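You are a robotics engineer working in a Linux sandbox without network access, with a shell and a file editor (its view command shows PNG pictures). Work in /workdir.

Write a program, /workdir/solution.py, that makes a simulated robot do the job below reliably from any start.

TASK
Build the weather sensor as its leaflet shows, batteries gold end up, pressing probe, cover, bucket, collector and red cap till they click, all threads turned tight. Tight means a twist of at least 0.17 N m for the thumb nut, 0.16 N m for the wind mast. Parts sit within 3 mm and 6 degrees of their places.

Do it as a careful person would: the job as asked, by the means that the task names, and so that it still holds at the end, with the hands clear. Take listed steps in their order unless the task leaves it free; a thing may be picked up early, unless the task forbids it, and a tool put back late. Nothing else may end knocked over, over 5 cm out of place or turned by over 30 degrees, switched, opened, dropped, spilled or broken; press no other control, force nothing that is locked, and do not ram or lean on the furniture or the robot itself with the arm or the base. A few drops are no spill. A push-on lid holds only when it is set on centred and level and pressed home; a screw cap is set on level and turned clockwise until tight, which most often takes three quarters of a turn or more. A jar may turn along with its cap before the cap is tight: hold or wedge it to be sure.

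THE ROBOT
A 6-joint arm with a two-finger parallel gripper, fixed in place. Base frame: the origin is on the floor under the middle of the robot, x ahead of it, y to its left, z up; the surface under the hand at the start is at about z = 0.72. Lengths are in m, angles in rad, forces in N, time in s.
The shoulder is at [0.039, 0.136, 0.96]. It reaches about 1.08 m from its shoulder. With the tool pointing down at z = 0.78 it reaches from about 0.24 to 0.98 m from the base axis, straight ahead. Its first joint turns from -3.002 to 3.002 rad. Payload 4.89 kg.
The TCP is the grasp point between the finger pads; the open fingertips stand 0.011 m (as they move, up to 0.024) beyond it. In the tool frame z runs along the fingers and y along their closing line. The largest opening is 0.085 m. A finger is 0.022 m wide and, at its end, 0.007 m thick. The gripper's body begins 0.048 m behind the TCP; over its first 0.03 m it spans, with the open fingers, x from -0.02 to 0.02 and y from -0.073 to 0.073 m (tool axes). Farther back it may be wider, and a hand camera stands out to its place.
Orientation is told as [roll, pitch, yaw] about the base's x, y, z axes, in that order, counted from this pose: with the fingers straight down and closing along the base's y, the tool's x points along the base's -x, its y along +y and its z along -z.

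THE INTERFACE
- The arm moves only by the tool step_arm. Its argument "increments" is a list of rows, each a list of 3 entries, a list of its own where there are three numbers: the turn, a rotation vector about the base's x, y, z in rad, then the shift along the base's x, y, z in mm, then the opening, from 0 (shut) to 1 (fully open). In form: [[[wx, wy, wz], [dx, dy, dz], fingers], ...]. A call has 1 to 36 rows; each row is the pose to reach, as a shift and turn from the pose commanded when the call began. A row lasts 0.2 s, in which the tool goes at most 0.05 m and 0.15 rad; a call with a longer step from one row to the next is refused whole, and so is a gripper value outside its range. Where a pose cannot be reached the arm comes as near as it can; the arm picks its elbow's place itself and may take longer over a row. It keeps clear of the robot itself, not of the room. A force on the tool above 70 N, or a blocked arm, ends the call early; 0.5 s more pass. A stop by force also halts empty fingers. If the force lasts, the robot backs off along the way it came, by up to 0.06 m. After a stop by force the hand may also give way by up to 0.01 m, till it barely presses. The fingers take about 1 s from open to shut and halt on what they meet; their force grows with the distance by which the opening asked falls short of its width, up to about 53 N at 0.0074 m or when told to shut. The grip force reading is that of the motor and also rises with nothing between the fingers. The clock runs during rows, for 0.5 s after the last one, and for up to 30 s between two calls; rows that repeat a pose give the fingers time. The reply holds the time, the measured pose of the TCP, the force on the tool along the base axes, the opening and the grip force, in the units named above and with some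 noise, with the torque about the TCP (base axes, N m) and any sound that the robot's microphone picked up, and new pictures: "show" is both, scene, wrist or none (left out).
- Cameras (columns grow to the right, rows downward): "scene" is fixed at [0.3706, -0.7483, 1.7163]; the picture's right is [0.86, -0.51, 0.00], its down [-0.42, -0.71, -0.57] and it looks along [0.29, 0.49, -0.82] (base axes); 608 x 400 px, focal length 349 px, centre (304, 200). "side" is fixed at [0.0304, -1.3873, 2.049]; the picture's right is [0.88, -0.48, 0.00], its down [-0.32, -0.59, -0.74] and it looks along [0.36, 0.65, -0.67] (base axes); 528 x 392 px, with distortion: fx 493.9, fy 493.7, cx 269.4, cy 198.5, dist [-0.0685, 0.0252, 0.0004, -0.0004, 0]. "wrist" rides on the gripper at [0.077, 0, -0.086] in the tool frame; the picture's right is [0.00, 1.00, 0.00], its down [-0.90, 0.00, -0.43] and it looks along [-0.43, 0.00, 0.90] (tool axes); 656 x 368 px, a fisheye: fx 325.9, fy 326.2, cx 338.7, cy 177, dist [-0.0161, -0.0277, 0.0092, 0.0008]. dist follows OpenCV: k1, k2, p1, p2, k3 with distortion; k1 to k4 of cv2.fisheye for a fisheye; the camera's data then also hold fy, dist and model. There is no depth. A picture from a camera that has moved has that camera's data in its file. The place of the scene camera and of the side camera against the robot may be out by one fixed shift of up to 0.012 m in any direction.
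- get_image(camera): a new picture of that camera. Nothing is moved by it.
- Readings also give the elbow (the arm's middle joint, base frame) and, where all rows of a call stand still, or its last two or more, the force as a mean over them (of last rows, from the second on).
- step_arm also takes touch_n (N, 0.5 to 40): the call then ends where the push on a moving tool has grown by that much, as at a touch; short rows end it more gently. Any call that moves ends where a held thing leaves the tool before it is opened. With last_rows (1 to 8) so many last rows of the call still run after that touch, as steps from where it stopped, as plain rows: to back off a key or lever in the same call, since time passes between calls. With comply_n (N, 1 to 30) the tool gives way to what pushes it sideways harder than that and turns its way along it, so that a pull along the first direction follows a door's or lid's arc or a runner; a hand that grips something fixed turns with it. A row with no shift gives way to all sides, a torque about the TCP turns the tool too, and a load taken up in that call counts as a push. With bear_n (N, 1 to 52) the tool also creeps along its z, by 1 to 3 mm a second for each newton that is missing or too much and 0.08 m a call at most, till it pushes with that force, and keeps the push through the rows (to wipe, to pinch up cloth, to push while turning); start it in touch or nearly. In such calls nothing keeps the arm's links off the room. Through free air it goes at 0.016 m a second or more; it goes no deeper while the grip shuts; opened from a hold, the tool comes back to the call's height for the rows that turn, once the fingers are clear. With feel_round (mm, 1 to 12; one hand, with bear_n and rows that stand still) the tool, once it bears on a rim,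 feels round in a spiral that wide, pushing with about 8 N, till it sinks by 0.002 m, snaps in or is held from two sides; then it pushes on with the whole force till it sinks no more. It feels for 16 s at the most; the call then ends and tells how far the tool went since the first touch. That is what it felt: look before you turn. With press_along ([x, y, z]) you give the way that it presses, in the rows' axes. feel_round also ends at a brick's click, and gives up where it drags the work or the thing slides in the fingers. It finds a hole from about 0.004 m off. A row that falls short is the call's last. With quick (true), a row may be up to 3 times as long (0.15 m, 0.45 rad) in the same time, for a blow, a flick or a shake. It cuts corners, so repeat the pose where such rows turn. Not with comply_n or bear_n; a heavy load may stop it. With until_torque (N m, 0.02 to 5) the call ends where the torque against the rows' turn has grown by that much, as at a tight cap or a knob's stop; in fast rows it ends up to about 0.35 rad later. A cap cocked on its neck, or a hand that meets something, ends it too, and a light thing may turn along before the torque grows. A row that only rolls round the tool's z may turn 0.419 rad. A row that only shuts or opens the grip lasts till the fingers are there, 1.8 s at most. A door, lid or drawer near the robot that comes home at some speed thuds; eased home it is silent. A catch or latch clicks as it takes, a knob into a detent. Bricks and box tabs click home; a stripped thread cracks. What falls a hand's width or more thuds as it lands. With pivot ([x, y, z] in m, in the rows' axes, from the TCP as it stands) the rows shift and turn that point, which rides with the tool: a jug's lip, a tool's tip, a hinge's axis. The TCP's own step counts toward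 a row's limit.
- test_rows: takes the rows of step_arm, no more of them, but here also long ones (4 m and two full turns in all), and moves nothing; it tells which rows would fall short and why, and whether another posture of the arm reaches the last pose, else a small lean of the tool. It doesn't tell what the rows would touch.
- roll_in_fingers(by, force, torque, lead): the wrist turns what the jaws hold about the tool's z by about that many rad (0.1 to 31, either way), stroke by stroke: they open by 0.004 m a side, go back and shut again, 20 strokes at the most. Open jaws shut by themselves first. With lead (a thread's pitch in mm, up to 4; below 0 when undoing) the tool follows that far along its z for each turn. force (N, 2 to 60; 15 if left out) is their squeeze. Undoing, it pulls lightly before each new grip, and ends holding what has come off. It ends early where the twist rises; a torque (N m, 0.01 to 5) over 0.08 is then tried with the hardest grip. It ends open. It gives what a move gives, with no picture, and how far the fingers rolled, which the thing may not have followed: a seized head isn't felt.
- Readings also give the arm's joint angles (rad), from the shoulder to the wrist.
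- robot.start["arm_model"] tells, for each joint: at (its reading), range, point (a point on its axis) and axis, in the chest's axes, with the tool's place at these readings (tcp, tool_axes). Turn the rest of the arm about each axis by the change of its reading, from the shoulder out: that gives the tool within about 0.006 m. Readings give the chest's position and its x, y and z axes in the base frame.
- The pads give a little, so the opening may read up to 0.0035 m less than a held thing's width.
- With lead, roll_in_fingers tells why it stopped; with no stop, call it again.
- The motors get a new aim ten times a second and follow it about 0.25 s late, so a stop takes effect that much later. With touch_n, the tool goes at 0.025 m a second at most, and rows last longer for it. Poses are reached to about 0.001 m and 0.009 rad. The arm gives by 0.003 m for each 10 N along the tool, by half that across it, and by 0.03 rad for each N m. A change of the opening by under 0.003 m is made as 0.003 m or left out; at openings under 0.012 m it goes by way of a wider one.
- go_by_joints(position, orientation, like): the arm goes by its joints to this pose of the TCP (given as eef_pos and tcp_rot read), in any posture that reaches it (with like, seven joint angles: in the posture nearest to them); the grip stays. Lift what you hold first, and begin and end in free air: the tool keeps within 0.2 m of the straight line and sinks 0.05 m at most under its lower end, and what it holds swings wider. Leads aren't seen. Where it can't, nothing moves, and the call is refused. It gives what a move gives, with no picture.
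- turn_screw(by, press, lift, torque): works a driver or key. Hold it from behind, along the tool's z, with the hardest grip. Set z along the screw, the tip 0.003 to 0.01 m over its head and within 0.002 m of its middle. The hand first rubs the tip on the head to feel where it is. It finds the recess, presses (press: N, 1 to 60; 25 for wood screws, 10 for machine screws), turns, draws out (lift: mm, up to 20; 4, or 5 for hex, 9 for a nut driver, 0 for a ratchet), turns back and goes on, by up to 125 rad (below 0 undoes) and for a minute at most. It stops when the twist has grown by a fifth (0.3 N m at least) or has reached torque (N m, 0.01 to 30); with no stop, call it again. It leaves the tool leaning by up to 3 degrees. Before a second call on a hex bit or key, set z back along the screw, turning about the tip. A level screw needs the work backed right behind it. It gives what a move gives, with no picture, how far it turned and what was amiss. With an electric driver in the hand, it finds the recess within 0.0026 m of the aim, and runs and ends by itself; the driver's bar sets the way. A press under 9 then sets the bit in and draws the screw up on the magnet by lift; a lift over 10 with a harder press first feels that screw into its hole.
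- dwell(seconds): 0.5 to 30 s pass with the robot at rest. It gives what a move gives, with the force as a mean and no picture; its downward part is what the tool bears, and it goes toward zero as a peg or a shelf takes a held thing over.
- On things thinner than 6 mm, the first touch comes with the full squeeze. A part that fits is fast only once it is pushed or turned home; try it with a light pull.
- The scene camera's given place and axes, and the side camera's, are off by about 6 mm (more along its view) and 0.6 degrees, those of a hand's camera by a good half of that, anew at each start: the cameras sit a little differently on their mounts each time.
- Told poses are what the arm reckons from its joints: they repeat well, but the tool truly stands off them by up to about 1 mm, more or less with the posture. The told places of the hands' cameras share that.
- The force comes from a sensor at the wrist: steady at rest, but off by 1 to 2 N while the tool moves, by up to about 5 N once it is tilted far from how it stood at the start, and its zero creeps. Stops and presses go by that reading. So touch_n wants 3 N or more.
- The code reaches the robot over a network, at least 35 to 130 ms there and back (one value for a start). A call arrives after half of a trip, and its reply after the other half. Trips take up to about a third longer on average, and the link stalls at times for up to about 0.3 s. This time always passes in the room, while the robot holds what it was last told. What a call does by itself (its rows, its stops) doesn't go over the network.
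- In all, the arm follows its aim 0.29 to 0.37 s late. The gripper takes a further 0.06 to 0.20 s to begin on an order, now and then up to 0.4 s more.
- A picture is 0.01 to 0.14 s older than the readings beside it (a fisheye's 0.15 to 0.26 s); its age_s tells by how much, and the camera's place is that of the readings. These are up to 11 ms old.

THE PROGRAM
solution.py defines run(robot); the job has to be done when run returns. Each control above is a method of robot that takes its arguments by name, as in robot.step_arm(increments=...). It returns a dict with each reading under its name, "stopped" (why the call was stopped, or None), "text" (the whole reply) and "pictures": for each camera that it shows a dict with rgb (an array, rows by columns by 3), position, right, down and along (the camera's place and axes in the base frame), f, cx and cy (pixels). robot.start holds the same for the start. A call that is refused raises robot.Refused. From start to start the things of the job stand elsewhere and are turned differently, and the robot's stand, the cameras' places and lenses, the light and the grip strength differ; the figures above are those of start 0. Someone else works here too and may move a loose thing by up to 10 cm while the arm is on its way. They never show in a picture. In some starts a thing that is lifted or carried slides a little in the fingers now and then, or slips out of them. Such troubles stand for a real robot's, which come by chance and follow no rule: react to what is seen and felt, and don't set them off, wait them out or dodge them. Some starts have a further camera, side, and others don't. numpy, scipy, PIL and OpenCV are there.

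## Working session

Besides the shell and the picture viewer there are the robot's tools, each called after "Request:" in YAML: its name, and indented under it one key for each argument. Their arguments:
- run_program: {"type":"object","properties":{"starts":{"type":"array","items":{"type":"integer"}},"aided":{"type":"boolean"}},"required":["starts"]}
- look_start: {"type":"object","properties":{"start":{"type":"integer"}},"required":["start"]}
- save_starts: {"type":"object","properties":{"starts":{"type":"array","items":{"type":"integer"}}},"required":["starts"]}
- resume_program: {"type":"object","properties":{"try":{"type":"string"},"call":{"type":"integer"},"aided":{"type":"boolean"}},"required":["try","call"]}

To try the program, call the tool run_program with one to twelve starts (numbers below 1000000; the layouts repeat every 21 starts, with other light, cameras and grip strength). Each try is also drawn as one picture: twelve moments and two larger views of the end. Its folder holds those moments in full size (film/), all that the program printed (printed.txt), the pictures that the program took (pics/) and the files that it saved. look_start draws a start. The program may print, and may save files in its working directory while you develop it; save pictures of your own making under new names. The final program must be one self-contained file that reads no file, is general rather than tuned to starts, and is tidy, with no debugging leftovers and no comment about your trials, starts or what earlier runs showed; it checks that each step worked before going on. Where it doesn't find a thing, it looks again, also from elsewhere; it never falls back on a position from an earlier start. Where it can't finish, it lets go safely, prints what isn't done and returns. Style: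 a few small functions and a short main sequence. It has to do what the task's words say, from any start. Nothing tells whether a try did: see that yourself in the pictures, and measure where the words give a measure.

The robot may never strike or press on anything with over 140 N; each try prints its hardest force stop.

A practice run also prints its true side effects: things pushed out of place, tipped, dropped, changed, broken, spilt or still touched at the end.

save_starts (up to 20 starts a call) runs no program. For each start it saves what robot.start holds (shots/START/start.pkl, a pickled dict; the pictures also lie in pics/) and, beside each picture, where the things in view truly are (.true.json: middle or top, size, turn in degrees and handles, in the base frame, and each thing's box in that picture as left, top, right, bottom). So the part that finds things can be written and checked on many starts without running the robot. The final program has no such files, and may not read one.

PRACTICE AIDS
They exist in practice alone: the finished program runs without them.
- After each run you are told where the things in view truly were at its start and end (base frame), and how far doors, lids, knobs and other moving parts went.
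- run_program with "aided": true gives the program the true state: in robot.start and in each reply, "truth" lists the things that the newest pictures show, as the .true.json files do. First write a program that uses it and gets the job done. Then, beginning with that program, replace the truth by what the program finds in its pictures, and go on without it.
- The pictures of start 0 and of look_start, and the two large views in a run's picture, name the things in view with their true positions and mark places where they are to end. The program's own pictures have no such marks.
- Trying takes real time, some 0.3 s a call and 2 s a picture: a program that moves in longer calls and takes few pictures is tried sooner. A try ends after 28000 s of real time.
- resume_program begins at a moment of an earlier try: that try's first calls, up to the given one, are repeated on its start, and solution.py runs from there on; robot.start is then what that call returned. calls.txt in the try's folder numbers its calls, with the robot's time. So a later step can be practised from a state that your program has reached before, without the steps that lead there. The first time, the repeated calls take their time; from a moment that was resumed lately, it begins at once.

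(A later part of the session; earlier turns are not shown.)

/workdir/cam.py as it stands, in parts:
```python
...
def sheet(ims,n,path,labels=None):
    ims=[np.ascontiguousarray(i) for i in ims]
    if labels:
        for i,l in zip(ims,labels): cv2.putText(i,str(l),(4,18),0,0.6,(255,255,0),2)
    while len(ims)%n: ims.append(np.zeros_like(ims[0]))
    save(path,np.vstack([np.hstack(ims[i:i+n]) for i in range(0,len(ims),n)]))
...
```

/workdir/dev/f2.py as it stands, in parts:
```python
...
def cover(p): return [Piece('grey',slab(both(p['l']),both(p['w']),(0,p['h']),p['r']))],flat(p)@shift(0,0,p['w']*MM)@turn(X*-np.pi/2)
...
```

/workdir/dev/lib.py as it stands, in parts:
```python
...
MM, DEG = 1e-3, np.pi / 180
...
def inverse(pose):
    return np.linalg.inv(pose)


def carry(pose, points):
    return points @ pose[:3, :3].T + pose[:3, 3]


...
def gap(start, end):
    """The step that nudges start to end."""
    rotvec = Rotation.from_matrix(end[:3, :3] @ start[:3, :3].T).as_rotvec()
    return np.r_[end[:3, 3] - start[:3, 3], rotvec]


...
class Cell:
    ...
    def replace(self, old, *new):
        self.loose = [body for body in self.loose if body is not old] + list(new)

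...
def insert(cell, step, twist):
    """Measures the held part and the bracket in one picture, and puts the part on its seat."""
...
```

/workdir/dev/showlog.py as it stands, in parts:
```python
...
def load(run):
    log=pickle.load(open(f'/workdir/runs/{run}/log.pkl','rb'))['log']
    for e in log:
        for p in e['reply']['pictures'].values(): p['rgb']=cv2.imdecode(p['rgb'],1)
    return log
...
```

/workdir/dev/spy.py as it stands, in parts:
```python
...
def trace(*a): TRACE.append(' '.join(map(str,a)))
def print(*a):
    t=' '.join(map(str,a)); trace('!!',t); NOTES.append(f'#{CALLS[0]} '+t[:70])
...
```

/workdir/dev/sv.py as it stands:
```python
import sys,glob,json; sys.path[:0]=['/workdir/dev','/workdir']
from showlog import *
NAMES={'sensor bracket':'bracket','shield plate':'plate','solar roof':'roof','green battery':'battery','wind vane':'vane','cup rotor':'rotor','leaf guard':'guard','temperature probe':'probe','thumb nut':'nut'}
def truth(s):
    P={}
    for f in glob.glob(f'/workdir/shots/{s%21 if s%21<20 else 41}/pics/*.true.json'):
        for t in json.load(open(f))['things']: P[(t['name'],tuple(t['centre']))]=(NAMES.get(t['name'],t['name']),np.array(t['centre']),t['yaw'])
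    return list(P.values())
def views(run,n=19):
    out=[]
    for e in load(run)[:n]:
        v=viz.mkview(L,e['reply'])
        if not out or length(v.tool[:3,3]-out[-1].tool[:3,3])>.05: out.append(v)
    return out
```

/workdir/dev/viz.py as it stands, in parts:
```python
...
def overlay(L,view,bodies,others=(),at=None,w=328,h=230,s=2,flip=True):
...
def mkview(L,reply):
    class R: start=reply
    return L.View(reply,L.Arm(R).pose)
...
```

```bash
cd /workdir && cat > dev/hand.py <<'E'
"""one line per carry: in-hand fits against the truth"""
import sys,re
for run in sys.argv[1:]:
    line=''; print(run)
    for l in open(f'/workdir/runs/{run}/trace.txt'):
        l=l.strip()
        if l.startswith('pick '): print(line) if line else 0; line=' '+l.split()[1][:5]+' '+l.split()[4][5:]
        elif l.startswith('fit pick'): m=re.search(r'q=(\S+) moved \[(.*?), (.*?), .*?, .*?, .*?, (.*?)\]',l); line+=f' g{m[1][1:]}({m[2]},{m[3]})'
        elif l.startswith('truth'): line+=' T'+re.search(r'\[.*?\]',l)[0].replace(' ','')+(l.split('tilt')[1] if float(l.split('tilt')[1])%90>1 else '')
        elif l.startswith('fit measure_held'):
            m=re.search(r'q=(\S+) moved \[(.*?)\]',l); v=m[2].split(', ')
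            line+=f' {m[1][1:]}' if not line.endswith('|') else f'{m[1][1:]}({v[0]},{v[1]},{v[2]};{v[4]},{v[5]})'
            if not line.endswith(')'): line+='|'
        elif l.startswith('foot'): v=re.search(r'\[(.*?)\]',l)[1].split(', '); line+=f" {'ok' if 'True' in l else 'STUCK'}{v[2]}"
        elif 'feel_round' in l: line+=' f'
        elif 'bear_n' in l: line+=' p'+re.search(r"bear_n': (\d+)",l)[1]+('t' if 'tips' in l else '')
        elif l.startswith('fit confirm'): m=re.search(r'q=(\S+) moved \[(.*?), (.*?), (.*?),',l); line+=f' c{m[1][1:]}({m[2]},{m[3]},{m[4]})'
        elif l.startswith('!!'): line+=' !!'+l[2:50]
    print(line)
E
python dev/hand.py 016_start0 016_start2 016_start7 | cut -c1-330
```

```text
016_start0
 probe 0 g.29(0.3,0.5) T[-1.0,-0.4,0.4] .41|.43(0.0,-0.2,-0.4;0.5,-0.7)
 probe 40 g.53(-0.2,0.9) T[0.1,-1.1,1.2] .22|.46(-1.0,-0.1,2.0;-0.4,-0.5)
 probe 0 g.65(0.4,-0.2) T[-0.2,0.1,0.9] .31|.49(0.2,0.5,0.4;0.5,-0.0) f ok6.1 p25 c.62(-0.6,-0.2,-1.0)
 plate 0 g.74(0.4,-0.6) T[-0.5,0.5,0.6] .15|.90(-0.4,1.1,-0.5;-0.1,0.1) ok4.5 c.76(-0.5,0.7,1.4)
 plate 0 g.81(0.5,0.8) T[-0.9,-0.7,0.3] .56|.89(-0.0,0.5,-0.4;-0.1,0.1) f ok0.1 c.80(-0.9,0.3,1.0)
 plate 0 g.82(0.3,0.7) T[-0.7,-0.5,0.8] .83|.89(-0.1,-0.1,-0.4;-0.2,-0.1) ok0.2 c.86(0.6,0.3,1.3)
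 plate 0 g.83(0.4,-0.5) T[-0.0,-0.7,0.2] .87|.88(0.1,0.0,-0.3;-0.1,-0.1) ok0.1 c.83(0.0,0.6,1.2)
 plate 0 g.84(0.2,-0.2) T[-0.4,-0.4,1.1] .64|.85(0.5,0.4,-0.5;-0.1,-0.0) ok0.1 c.89(-0.7,1.0,0.8)
 roof 0 g.78(-0.1,-0.7) T[-0.3,-0.1,0.5] .30|.93(0.6,0.9,-0.4;0.0,-0.1) f ok-0.3 c.84(-0.2,0.6,0.3)
 nut 0 g.73(0.1,0.0) T[0.6,-0.3,-0.2] .69|.73(-1.1,0.3,0.8;-1.4,-0.0) ok6.0 c.70(0.1,0.0,-1.0)
 nut 0 g.70(-0.4,-0.3) T[0.3,0.6,0.2] .51|.74(0.3,0.4,0.1;0.8,-0.0) ok5.7 c.71(-0.3,-0.0,-0.1)
 batte 0 g.43(-0.1,-0.4) T[0.1,-0.0,-0.3] .39|.55(1.1,0.9,-0.4;0.6,-0.0) ok0.7 c.75(-0.1,-0.7,0.5)
 batte 0 g.49(0.0,-0.1) T[-0.1,0.0,-0.6] .47|.47(0.8,-0.2,-1.2;0.4,0.0) ok-0.2 c.70(-0.9,-0.0,0.9)
 batte 0 g.52(-0.2,0.9) T[0.5,-0.9,-0.2] .19|.42(1.8,-0.4,-0.8;0.7,-0.0) ok0.7 c.45(0.1,0.4,1.9)
 cover 40 g.43(0.5,0.5) .70|.84(-0.8,-0.2,0.9;-0.0,0.1)
 cover 0 g.62(-0.1,0.5) .62|.74(0.6,0.5,0.6;1.4,0.0) f ok0.8 p25 c.67(0.1,0.3,0.2)
 bucke 40 g.73(0.0,-0.0) .14|.84(-1.5,-0.3,2.5;-2.4,0.0)
 bucke 0 g.76(0.3,0.5) .83|.82(-0.0,-0.1,0.2;0.4,-0.0) ok1.1 p25 p40 c.67(-0.2,0.7,1.3)
 colle 0 g.86(0.3,-0.2) .83|.83(-0.2,-0.2,-0.1;-0.3,0.0) ok1.4 p25t c.93(-0.0,0.6,0.2)
 guard 0 g.75(-0.0,0.5) T[0.0,0.1,0.8] .58|.72(0.2,-0.3,-0.9;0.3,0.0) ok-0.8 c.14(-0.0,-0.7,0.6)
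 mast 40 g.84(-0.3,-0.0) .64|.72(0.3,-0.2,0.3;-0.0,0.0)
 mast 0 g.86(0.2,-0.3) .69|.85(0.3,0.3,-0.1;-0.3,0.0) ok6.1 c.77(-0.5,0.1,-2.5)
 vane 0 g.57(-0.1,0.4) T[0.2,-0.7,0.5] .54|.63(1.7,-0.2,-1.0;2.7,-0.1) ok-0.8 c.60(0.0,1.2,0.9)
 rotor 15 g.62(-0.0,-0.4) T[2.2,-0.0,-0.5] .57|.63(0.7,0.3,-0.6;0.7,-0.2)
 rotor 0 g.57(0.0,0.9) T[2.9,-0.1,0.2] .56|.66(0.6,-0.3,-0.6;0.6,-0.3) ok-0.4 c.48(-0.5,0.3,-0.2)
 cap 15 g.32(-0.1,-0.8) .23|.74(2.0,-0.3,-1.0;2.8,-0.0)
 cap 0 g.43(-0.0,-0.3) .38|.52(0.4,0.2,-1.3;0.5,0.0) ok1.2 p25 c.81(-2.3,2.0,3.2)
016_start2
 probe 40 g.38(0.7,0.4) T[-0.3,0.1,1.3] .14|.25(-1.9,-0.2,-0.3;-1.2,0.1)
 probe 0 g.47(0.3,-0.3) T[0.1,0.1,1.2] .24|.45(0.7,0.5,-0.0;0.6,-0.0) f ok6.8 p25 p40 c.56(0.0,-0.2,-0.1)
 plate 0 g.83(-0.1,-1.1) T[-0.2,0.7,1.0] .13|.71(0.1,1.4,-0.2;0.0,-0.1) f ok5.1 c.84(0.4,0.5,0.6)
 plate 0 g.81(0.0,0.6) T[0.9,0.1,0.5] .22|.68(1.0,0.6,-0.3;0.2,-0.1) f ok1.0 c.73(-0.7,-0.5,0.8)
 plate 0 g.86(0.3,0.9) T[-0.3,0.1,0.2] .67|.71(-0.1,0.3,-0.1;0.1,-0.0) ok-0.4 c.83(0.2,0.5,0.8)
 plate 0 g.84(-0.1,-0.9) T[0.2,0.9,0.0] .13|.77(-0.3,1.3,-0.0;0.1,-0.1) ok-0.5 c.90(0.1,0.8,0.3)
 plate 0 g.84(0.3,-0.2) !! plate: stopped in row 8: the held thing left th
 plate 0 !! plate: the plate is not where it was
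 plate 0 !! plate: the plate is not where it was
 plate 0 !! plate: the plate is not where it was !! Not done: plate, roof, nut, nut, battery, batte
016_start7
 probe 40 g.51(-0.3,0.7) T[-0.6,0.1,1.2] .15|.55(-1.5,-1.1,2.4;-1.0,-1.5)
 probe 0 g.61(0.4,0.0) T[-0.6,-0.6,2.5] .22|.38(-0.3,0.1,0.5;-2.2,0.0) f ok5.8 p25 c.54(0.6,1.1,2.3)
 plate 0 g.83(0.2,0.4) !! plate: stopped in row 5: the held thing left th
 plate 0 g.79(-0.1,0.5) T[0.4,0.2,0.5] .26|.83(1.2,-0.5,-0.2;0.1,-0.2) f STUCK10.5 T[-0.8,-0.2,0.3] .76|.81(-0.0,-0.3,-0.3;-0.1,0.1) f STUCK10.2 T[-0.3,0.7,-0.8] .78|.78(0.1,0.1,-0.6;0.3,0.3) f STUCK10.1 T[-0.1,0.2,-0.1] .65|.80(0.1,-0.2,-0.8;-0.2,0.2) f STUCK10.6 !! plate: the plate does not go on T[-0.7,0.3,0.3] .13|.88(-1.1,0
 plate 0 g.82(-0.0,0.3) T[0.6,-0.7,-0.1] .20|.79(1.3,-0.6,-0.2;0.1,0.0) !! plate: the bracket is not where it was T[-0.6,0.0,0.7] .23|.90(-1.0,0.6,-0.3;-0.2,-0.0)
 plate 0 g.83(-0.1,-0.5) T[0.7,-0.3,0.4] .21|.78(1.3,-0.4,-0.2;0.1,0.0) f STUCK10.4 T[-0.4,0.9,-0.2] .76|.77(0.0,-0.0,-0.4;0.0,-0.2) !! plate: the bracket is not where it was !! Not done: plate, plate, plate, plate, plate, ro
```

```bash
cd /workdir && cat > dev/c1.py <<'E'
import sys; sys.path.insert(0,'/workdir/dev')
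from sv import *
log=load(sys.argv[1]); R=[]
for i,e in enumerate(log):
    v=viz.mkview(L,e['reply']); R.append(inverse(v.tool)@v.told)
G=np.array([gap(R[0],r) for r in R])*[1e3,1e3,1e3,1/DEG,1/DEG,1/DEG]
print(G.std(0).round(2),abs(G-G.mean(0)).max(0).round(2))
print([(i,e['call'],e['tag'][5:],round(e['reply']['opening']*1e3,1)) for i,e in enumerate(log) if e['held']])
E
python dev/c1.py 016_start7; grep -n -A3 'left the tool' runs/016_start[27]/trace.txt | grep '#' | cut -c1-200; grep 'matches plate' runs/016_start[27]/trace.txt | cut -c16-260
```

```text
[0.42 0.3  0.17 0.06 0.05 0.04] [0.87 0.83 0.56 0.13 0.17 0.09]
[(29, 65, 'set_down', 15.8), (32, 78, 'insert', 15.5), (56, 145, 'insert', 56.1), (57, 157, 'insert', 56.1), (58, 169, 'insert', 56.1), (59, 180, 'insert', 56.1), (60, 193, 'set_down', 56.1), (79, 239, 'insert', 56.1), (80, 242, 'set_down', 56.1), (100, 290, 'insert', 56.1), (101, 300, 'insert', 56.1)]
runs/016_start2/trace.txt:152:  #167 travel<insert  t=341 (705.1,29.5,172.2) F=[0.1, -0.5, 0.1] Tz=0.0 w=12.0 g=2 stopped in row 8: the held thing left the tool
runs/016_start7/trace.txt:73:  #99 travel<insert  t=212 (775.7,-184.2,189.8) F=[0.4, -0.2, -0.3] Tz=-0.02 w=28.7 g=1 heard: thud stopped in row 5: the held thing left the tool
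runs/016_start7/trace.txt:247:  #301 travel<set_down  t=720 (662.0,-405.2,265.2) F=[-0.4, -0.6, 0.6] Tz=0.03 w=17.5 g=1 heard: thud stopped in row 7: the held thing left the tool
/trace.txt:  matches plate [(np.float64(1.6), 487, 173, 1), (np.float64(1.59), 487, 62, 1), (np.float64(1.53), 733, 230, 1), (np.float64(1.51), 533, -62, 1), (np.float64(1.43), 621, 224, 1)]
/trace.txt:  matches plate [(np.float64(1.17), 756, 120, 1)]
/trace.txt:  matches plate [(np.float64(1.19), 757, 120, 1)]
/trace.txt:  matches plate [(np.float64(1.21), 757, 119, 1)]
/trace.txt:  matches plate [(np.float64(1.47), 728, -94, 1), (np.float64(1.43), 834, -24, 1), (np.float64(1.39), 936, -286, 1), (np.float64(1.31), 953, 160, 1), (np.float64(1.26), 1096, 39, 1)]
/trace.txt:  matches plate [(np.float64(1.48), 756, -139, 1), (np.float64(1.42), 834, -24, 1), (np.float64(1.39), 936, -286, 1), (np.float64(1.29), 952, 160, 1), (np.float64(1.29), 1096, 39, 1)]
/trace.txt:  matches plate [(np.float64(1.46), 756, -138, 1), (np.float64(1.42), 834, -24, 1), (np.float64(1.38), 936, -286, 1), (np.float64(1.31), 953, 160, 1), (np.float64(1.22), 1096, 39, 1)]
/trace.txt:  matches plate [(np.float64(1.45), 755, -137, 1), (np.float64(1.44), 834, -24, 1), (np.float64(1.43), 936, -286, 1), (np.float64(1.34), 1096, 39, 1), (np.float64(1.31), 953, 160, 1)]
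```

```bash
cd /workdir && cat > dev/c1.py <<'E'
import sys; sys.path.insert(0,'/workdir/dev')
from sv import *
for run in sys.argv[1:]:
    log=load(run); V=[viz.mkview(L,e['reply']) for e in log]; R=[inverse(v.tool)@v.told for v in V]
    G=np.array([gap(R[0],r) for r in R])*[1e3,1e3,1e3,1/DEG,1/DEG,1/DEG]
    A=np.vstack([np.c_[v.tool[:3,:3].T,np.eye(3)] for v in V]); out=[run,G.std(0).round(2)]
    for k in (0,3):
        y=G[:,k:k+3].ravel(); x=np.linalg.lstsq(A,y,rcond=None)[0]; out+=['base',x[:3].round(2),'res',(y-A@x).reshape(-1,3).std(0).round(3)]
    print(*out)
for i in (56,57,58,59,60,79,80): print(i,G[i].round(2),V[i].tool[:3,3].round(3),log[i]['reply']['tcp_rot'])
E
python dev/c1.py 016_start0 016_start2 016_start4 016_start7
```

```text
016_start0 [0.36 0.46 0.21 0.07 0.07 0.04] base [ 0.69  0.05 -0.15] res [0.152 0.152 0.162] base [-0.03  0.11  0.02] res [0.04  0.035 0.035]
016_start2 [0.28 0.39 0.15 0.07 0.04 0.04] base [ 0.48 -0.08 -0.34] res [0.164 0.172 0.144] base [-0.01 -0.07  0.07] res [0.038 0.036 0.034]
016_start4 [0.3  0.45 0.17 0.05 0.04 0.04] base [ 0.56 -0.09 -0.15] res [0.155 0.16  0.158] base [-0.01 -0.04 -0.02] res [0.039 0.032 0.036]
016_start7 [0.42 0.3  0.17 0.06 0.05 0.04] base [ 0.05  0.53 -0.26] res [0.167 0.168 0.151] base [ 0.02 -0.06  0.02] res [0.036 0.04  0.035]
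56 [ 1.04 -0.2   0.01 -0.13  0.18 -0.06] [ 0.648 -0.424  0.902] [0.005, -0.002, -2.346]
57 [ 1.08 -0.35  0.15 -0.1   0.13  0.01] [ 0.648 -0.423  0.902] [0.005, -0.004, -2.347]
58 [ 0.87 -0.16  0.25 -0.09  0.22 -0.01] [ 0.65  -0.421  0.902] [0.002, -0.004, -2.344]
59 [ 1.05 -0.12  0.21 -0.02  0.17  0.05] [ 0.651 -0.421  0.901] [0.004, -0.002, -2.342]
60 [ 0.13  0.32  0.19  0.01  0.03 -0.06] [ 0.756 -0.138  0.771] [0.009, 0.007, 0.843]
79 [ 1.06  0.05  0.36 -0.06  0.11  0.03] [ 0.647 -0.424  0.902] [0.0, 0.009, -2.349]
80 [0.08 0.77 0.04 0.05 0.08 0.02] [ 0.757 -0.136  0.771] [-0.003, 0.005, 0.841]
```

```bash
cd /workdir && python dev/hand.py 016_start4 | tail -3 | cut -c1-300; grep -e 'verify cover' -e 'matches cover' -e 'fit approach cover' runs/016_start4/trace.txt | cut -c1-150 | sed 's/np.float64//g'; grep 'fit approach plate' runs/016_start2/trace.txt | tail -1; python - <<'E'
import sys; sys.path.insert(0,'/workdir/dev')
from sv import *
import re
n=int(re.search(r'verify cover.*pic (\d+)',open('runs/016_start4/trace.txt').read())[1])
log=load('016_start4'); ims=[]
for i in [*range(n-3,n+2),n+4]:
    v=viz.mkview(L,log[i]['reply']); ims.append(viz.overlay(L,v,[],at=carry(v.tool,np.array([0,0,.09])),w=260,h=220,s=1.3))
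v=viz.mkview(L,load('016_start2')[-1]['reply']); ims.append(viz.overlay(L,v,[],at=carry(v.tool,np.array([0,0,.07])),w=260,h=220,s=1.3))
K.sheet(ims,4,'/workdir/v/a.png',['']*7)
E
```

```text
 batte 0 g.53(0.1,-0.2) T[0.0,1.1,-1.2] .20|.44(1.8,0.8,-0.5;1.3,-0.0) ok0.7 c.46(0.1,-0.2,1.1)
 cover 40 g.86(0.2,0.8) .44|.61(-0.6,0.1,0.7;-0.6,-0.1)
 cover 0 g.56(-0.4,0.3) .73|.84(0.3,-0.0,0.0;1.2,-0.1) f STUCK50.0 .76|.83(0.2,-0.3,0.4;0.7,-0.2) f STUCK50.2 .73|.82(0.1,-0.1,0.3;0.9,-0.1) f STUCK50.1 .83|.85(0.0,-0.2,0.3;0.7,-0.3) f STUCK49.6 !! cover: the cover does not go on .69|.71(0.4,-0.3,0.6;1.3,-0.2) !! cover: the cover cannot be taken !!
  matches cover [((1.47), 527, -234, 0)]
  verify cover 1.25 (538.7,-225.8,16.6) [-56.2, 0.0, 90.0] pic 84
  verify cover 1.19 (492.2,-256.9,16.6) [123.7, 0.0, 90.0] pic 84
  fit approach cover q=0.89 moved [0.0, -0.0, 0.0, -0.0, -0.0, 0.1] pic 85
  fit approach cover q=0.65 moved [0.1, 0.7, 0.0, 0.0, 0.0, -0.4] pic 88
  matches cover [((1.56), 540, -260, -1)]
  verify cover 1.32 (540.3,-259.9,56.0) [-20.6, 0.0, 180.0] pic 116
  verify cover 1.32 (540.3,-259.9,56.0) [159.4, 0.0, 180.0] pic 116
  matches cover [((1.56), 540, -260, -1)]
  verify cover 1.41 (540.4,-260.0,56.0) [159.7, 0.0, 180.0] pic 136
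  verify cover 1.41 (540.4,-260.0,56.0) [-20.3, 0.0, 180.0] pic 136
  matches cover [((1.58), 540, -260, -1)]
  verify cover 1.37 (540.1,-260.0,56.0) [-20.4, 0.0, 180.0] pic 157
  verify cover 1.37 (540.1,-260.0,56.0) [159.6, 0.0, 180.0] pic 157
  fit approach plate q=0.25 moved [-0.9, -0.5, 0.0, 0.0, 0.0, 4.5] pic 105
```

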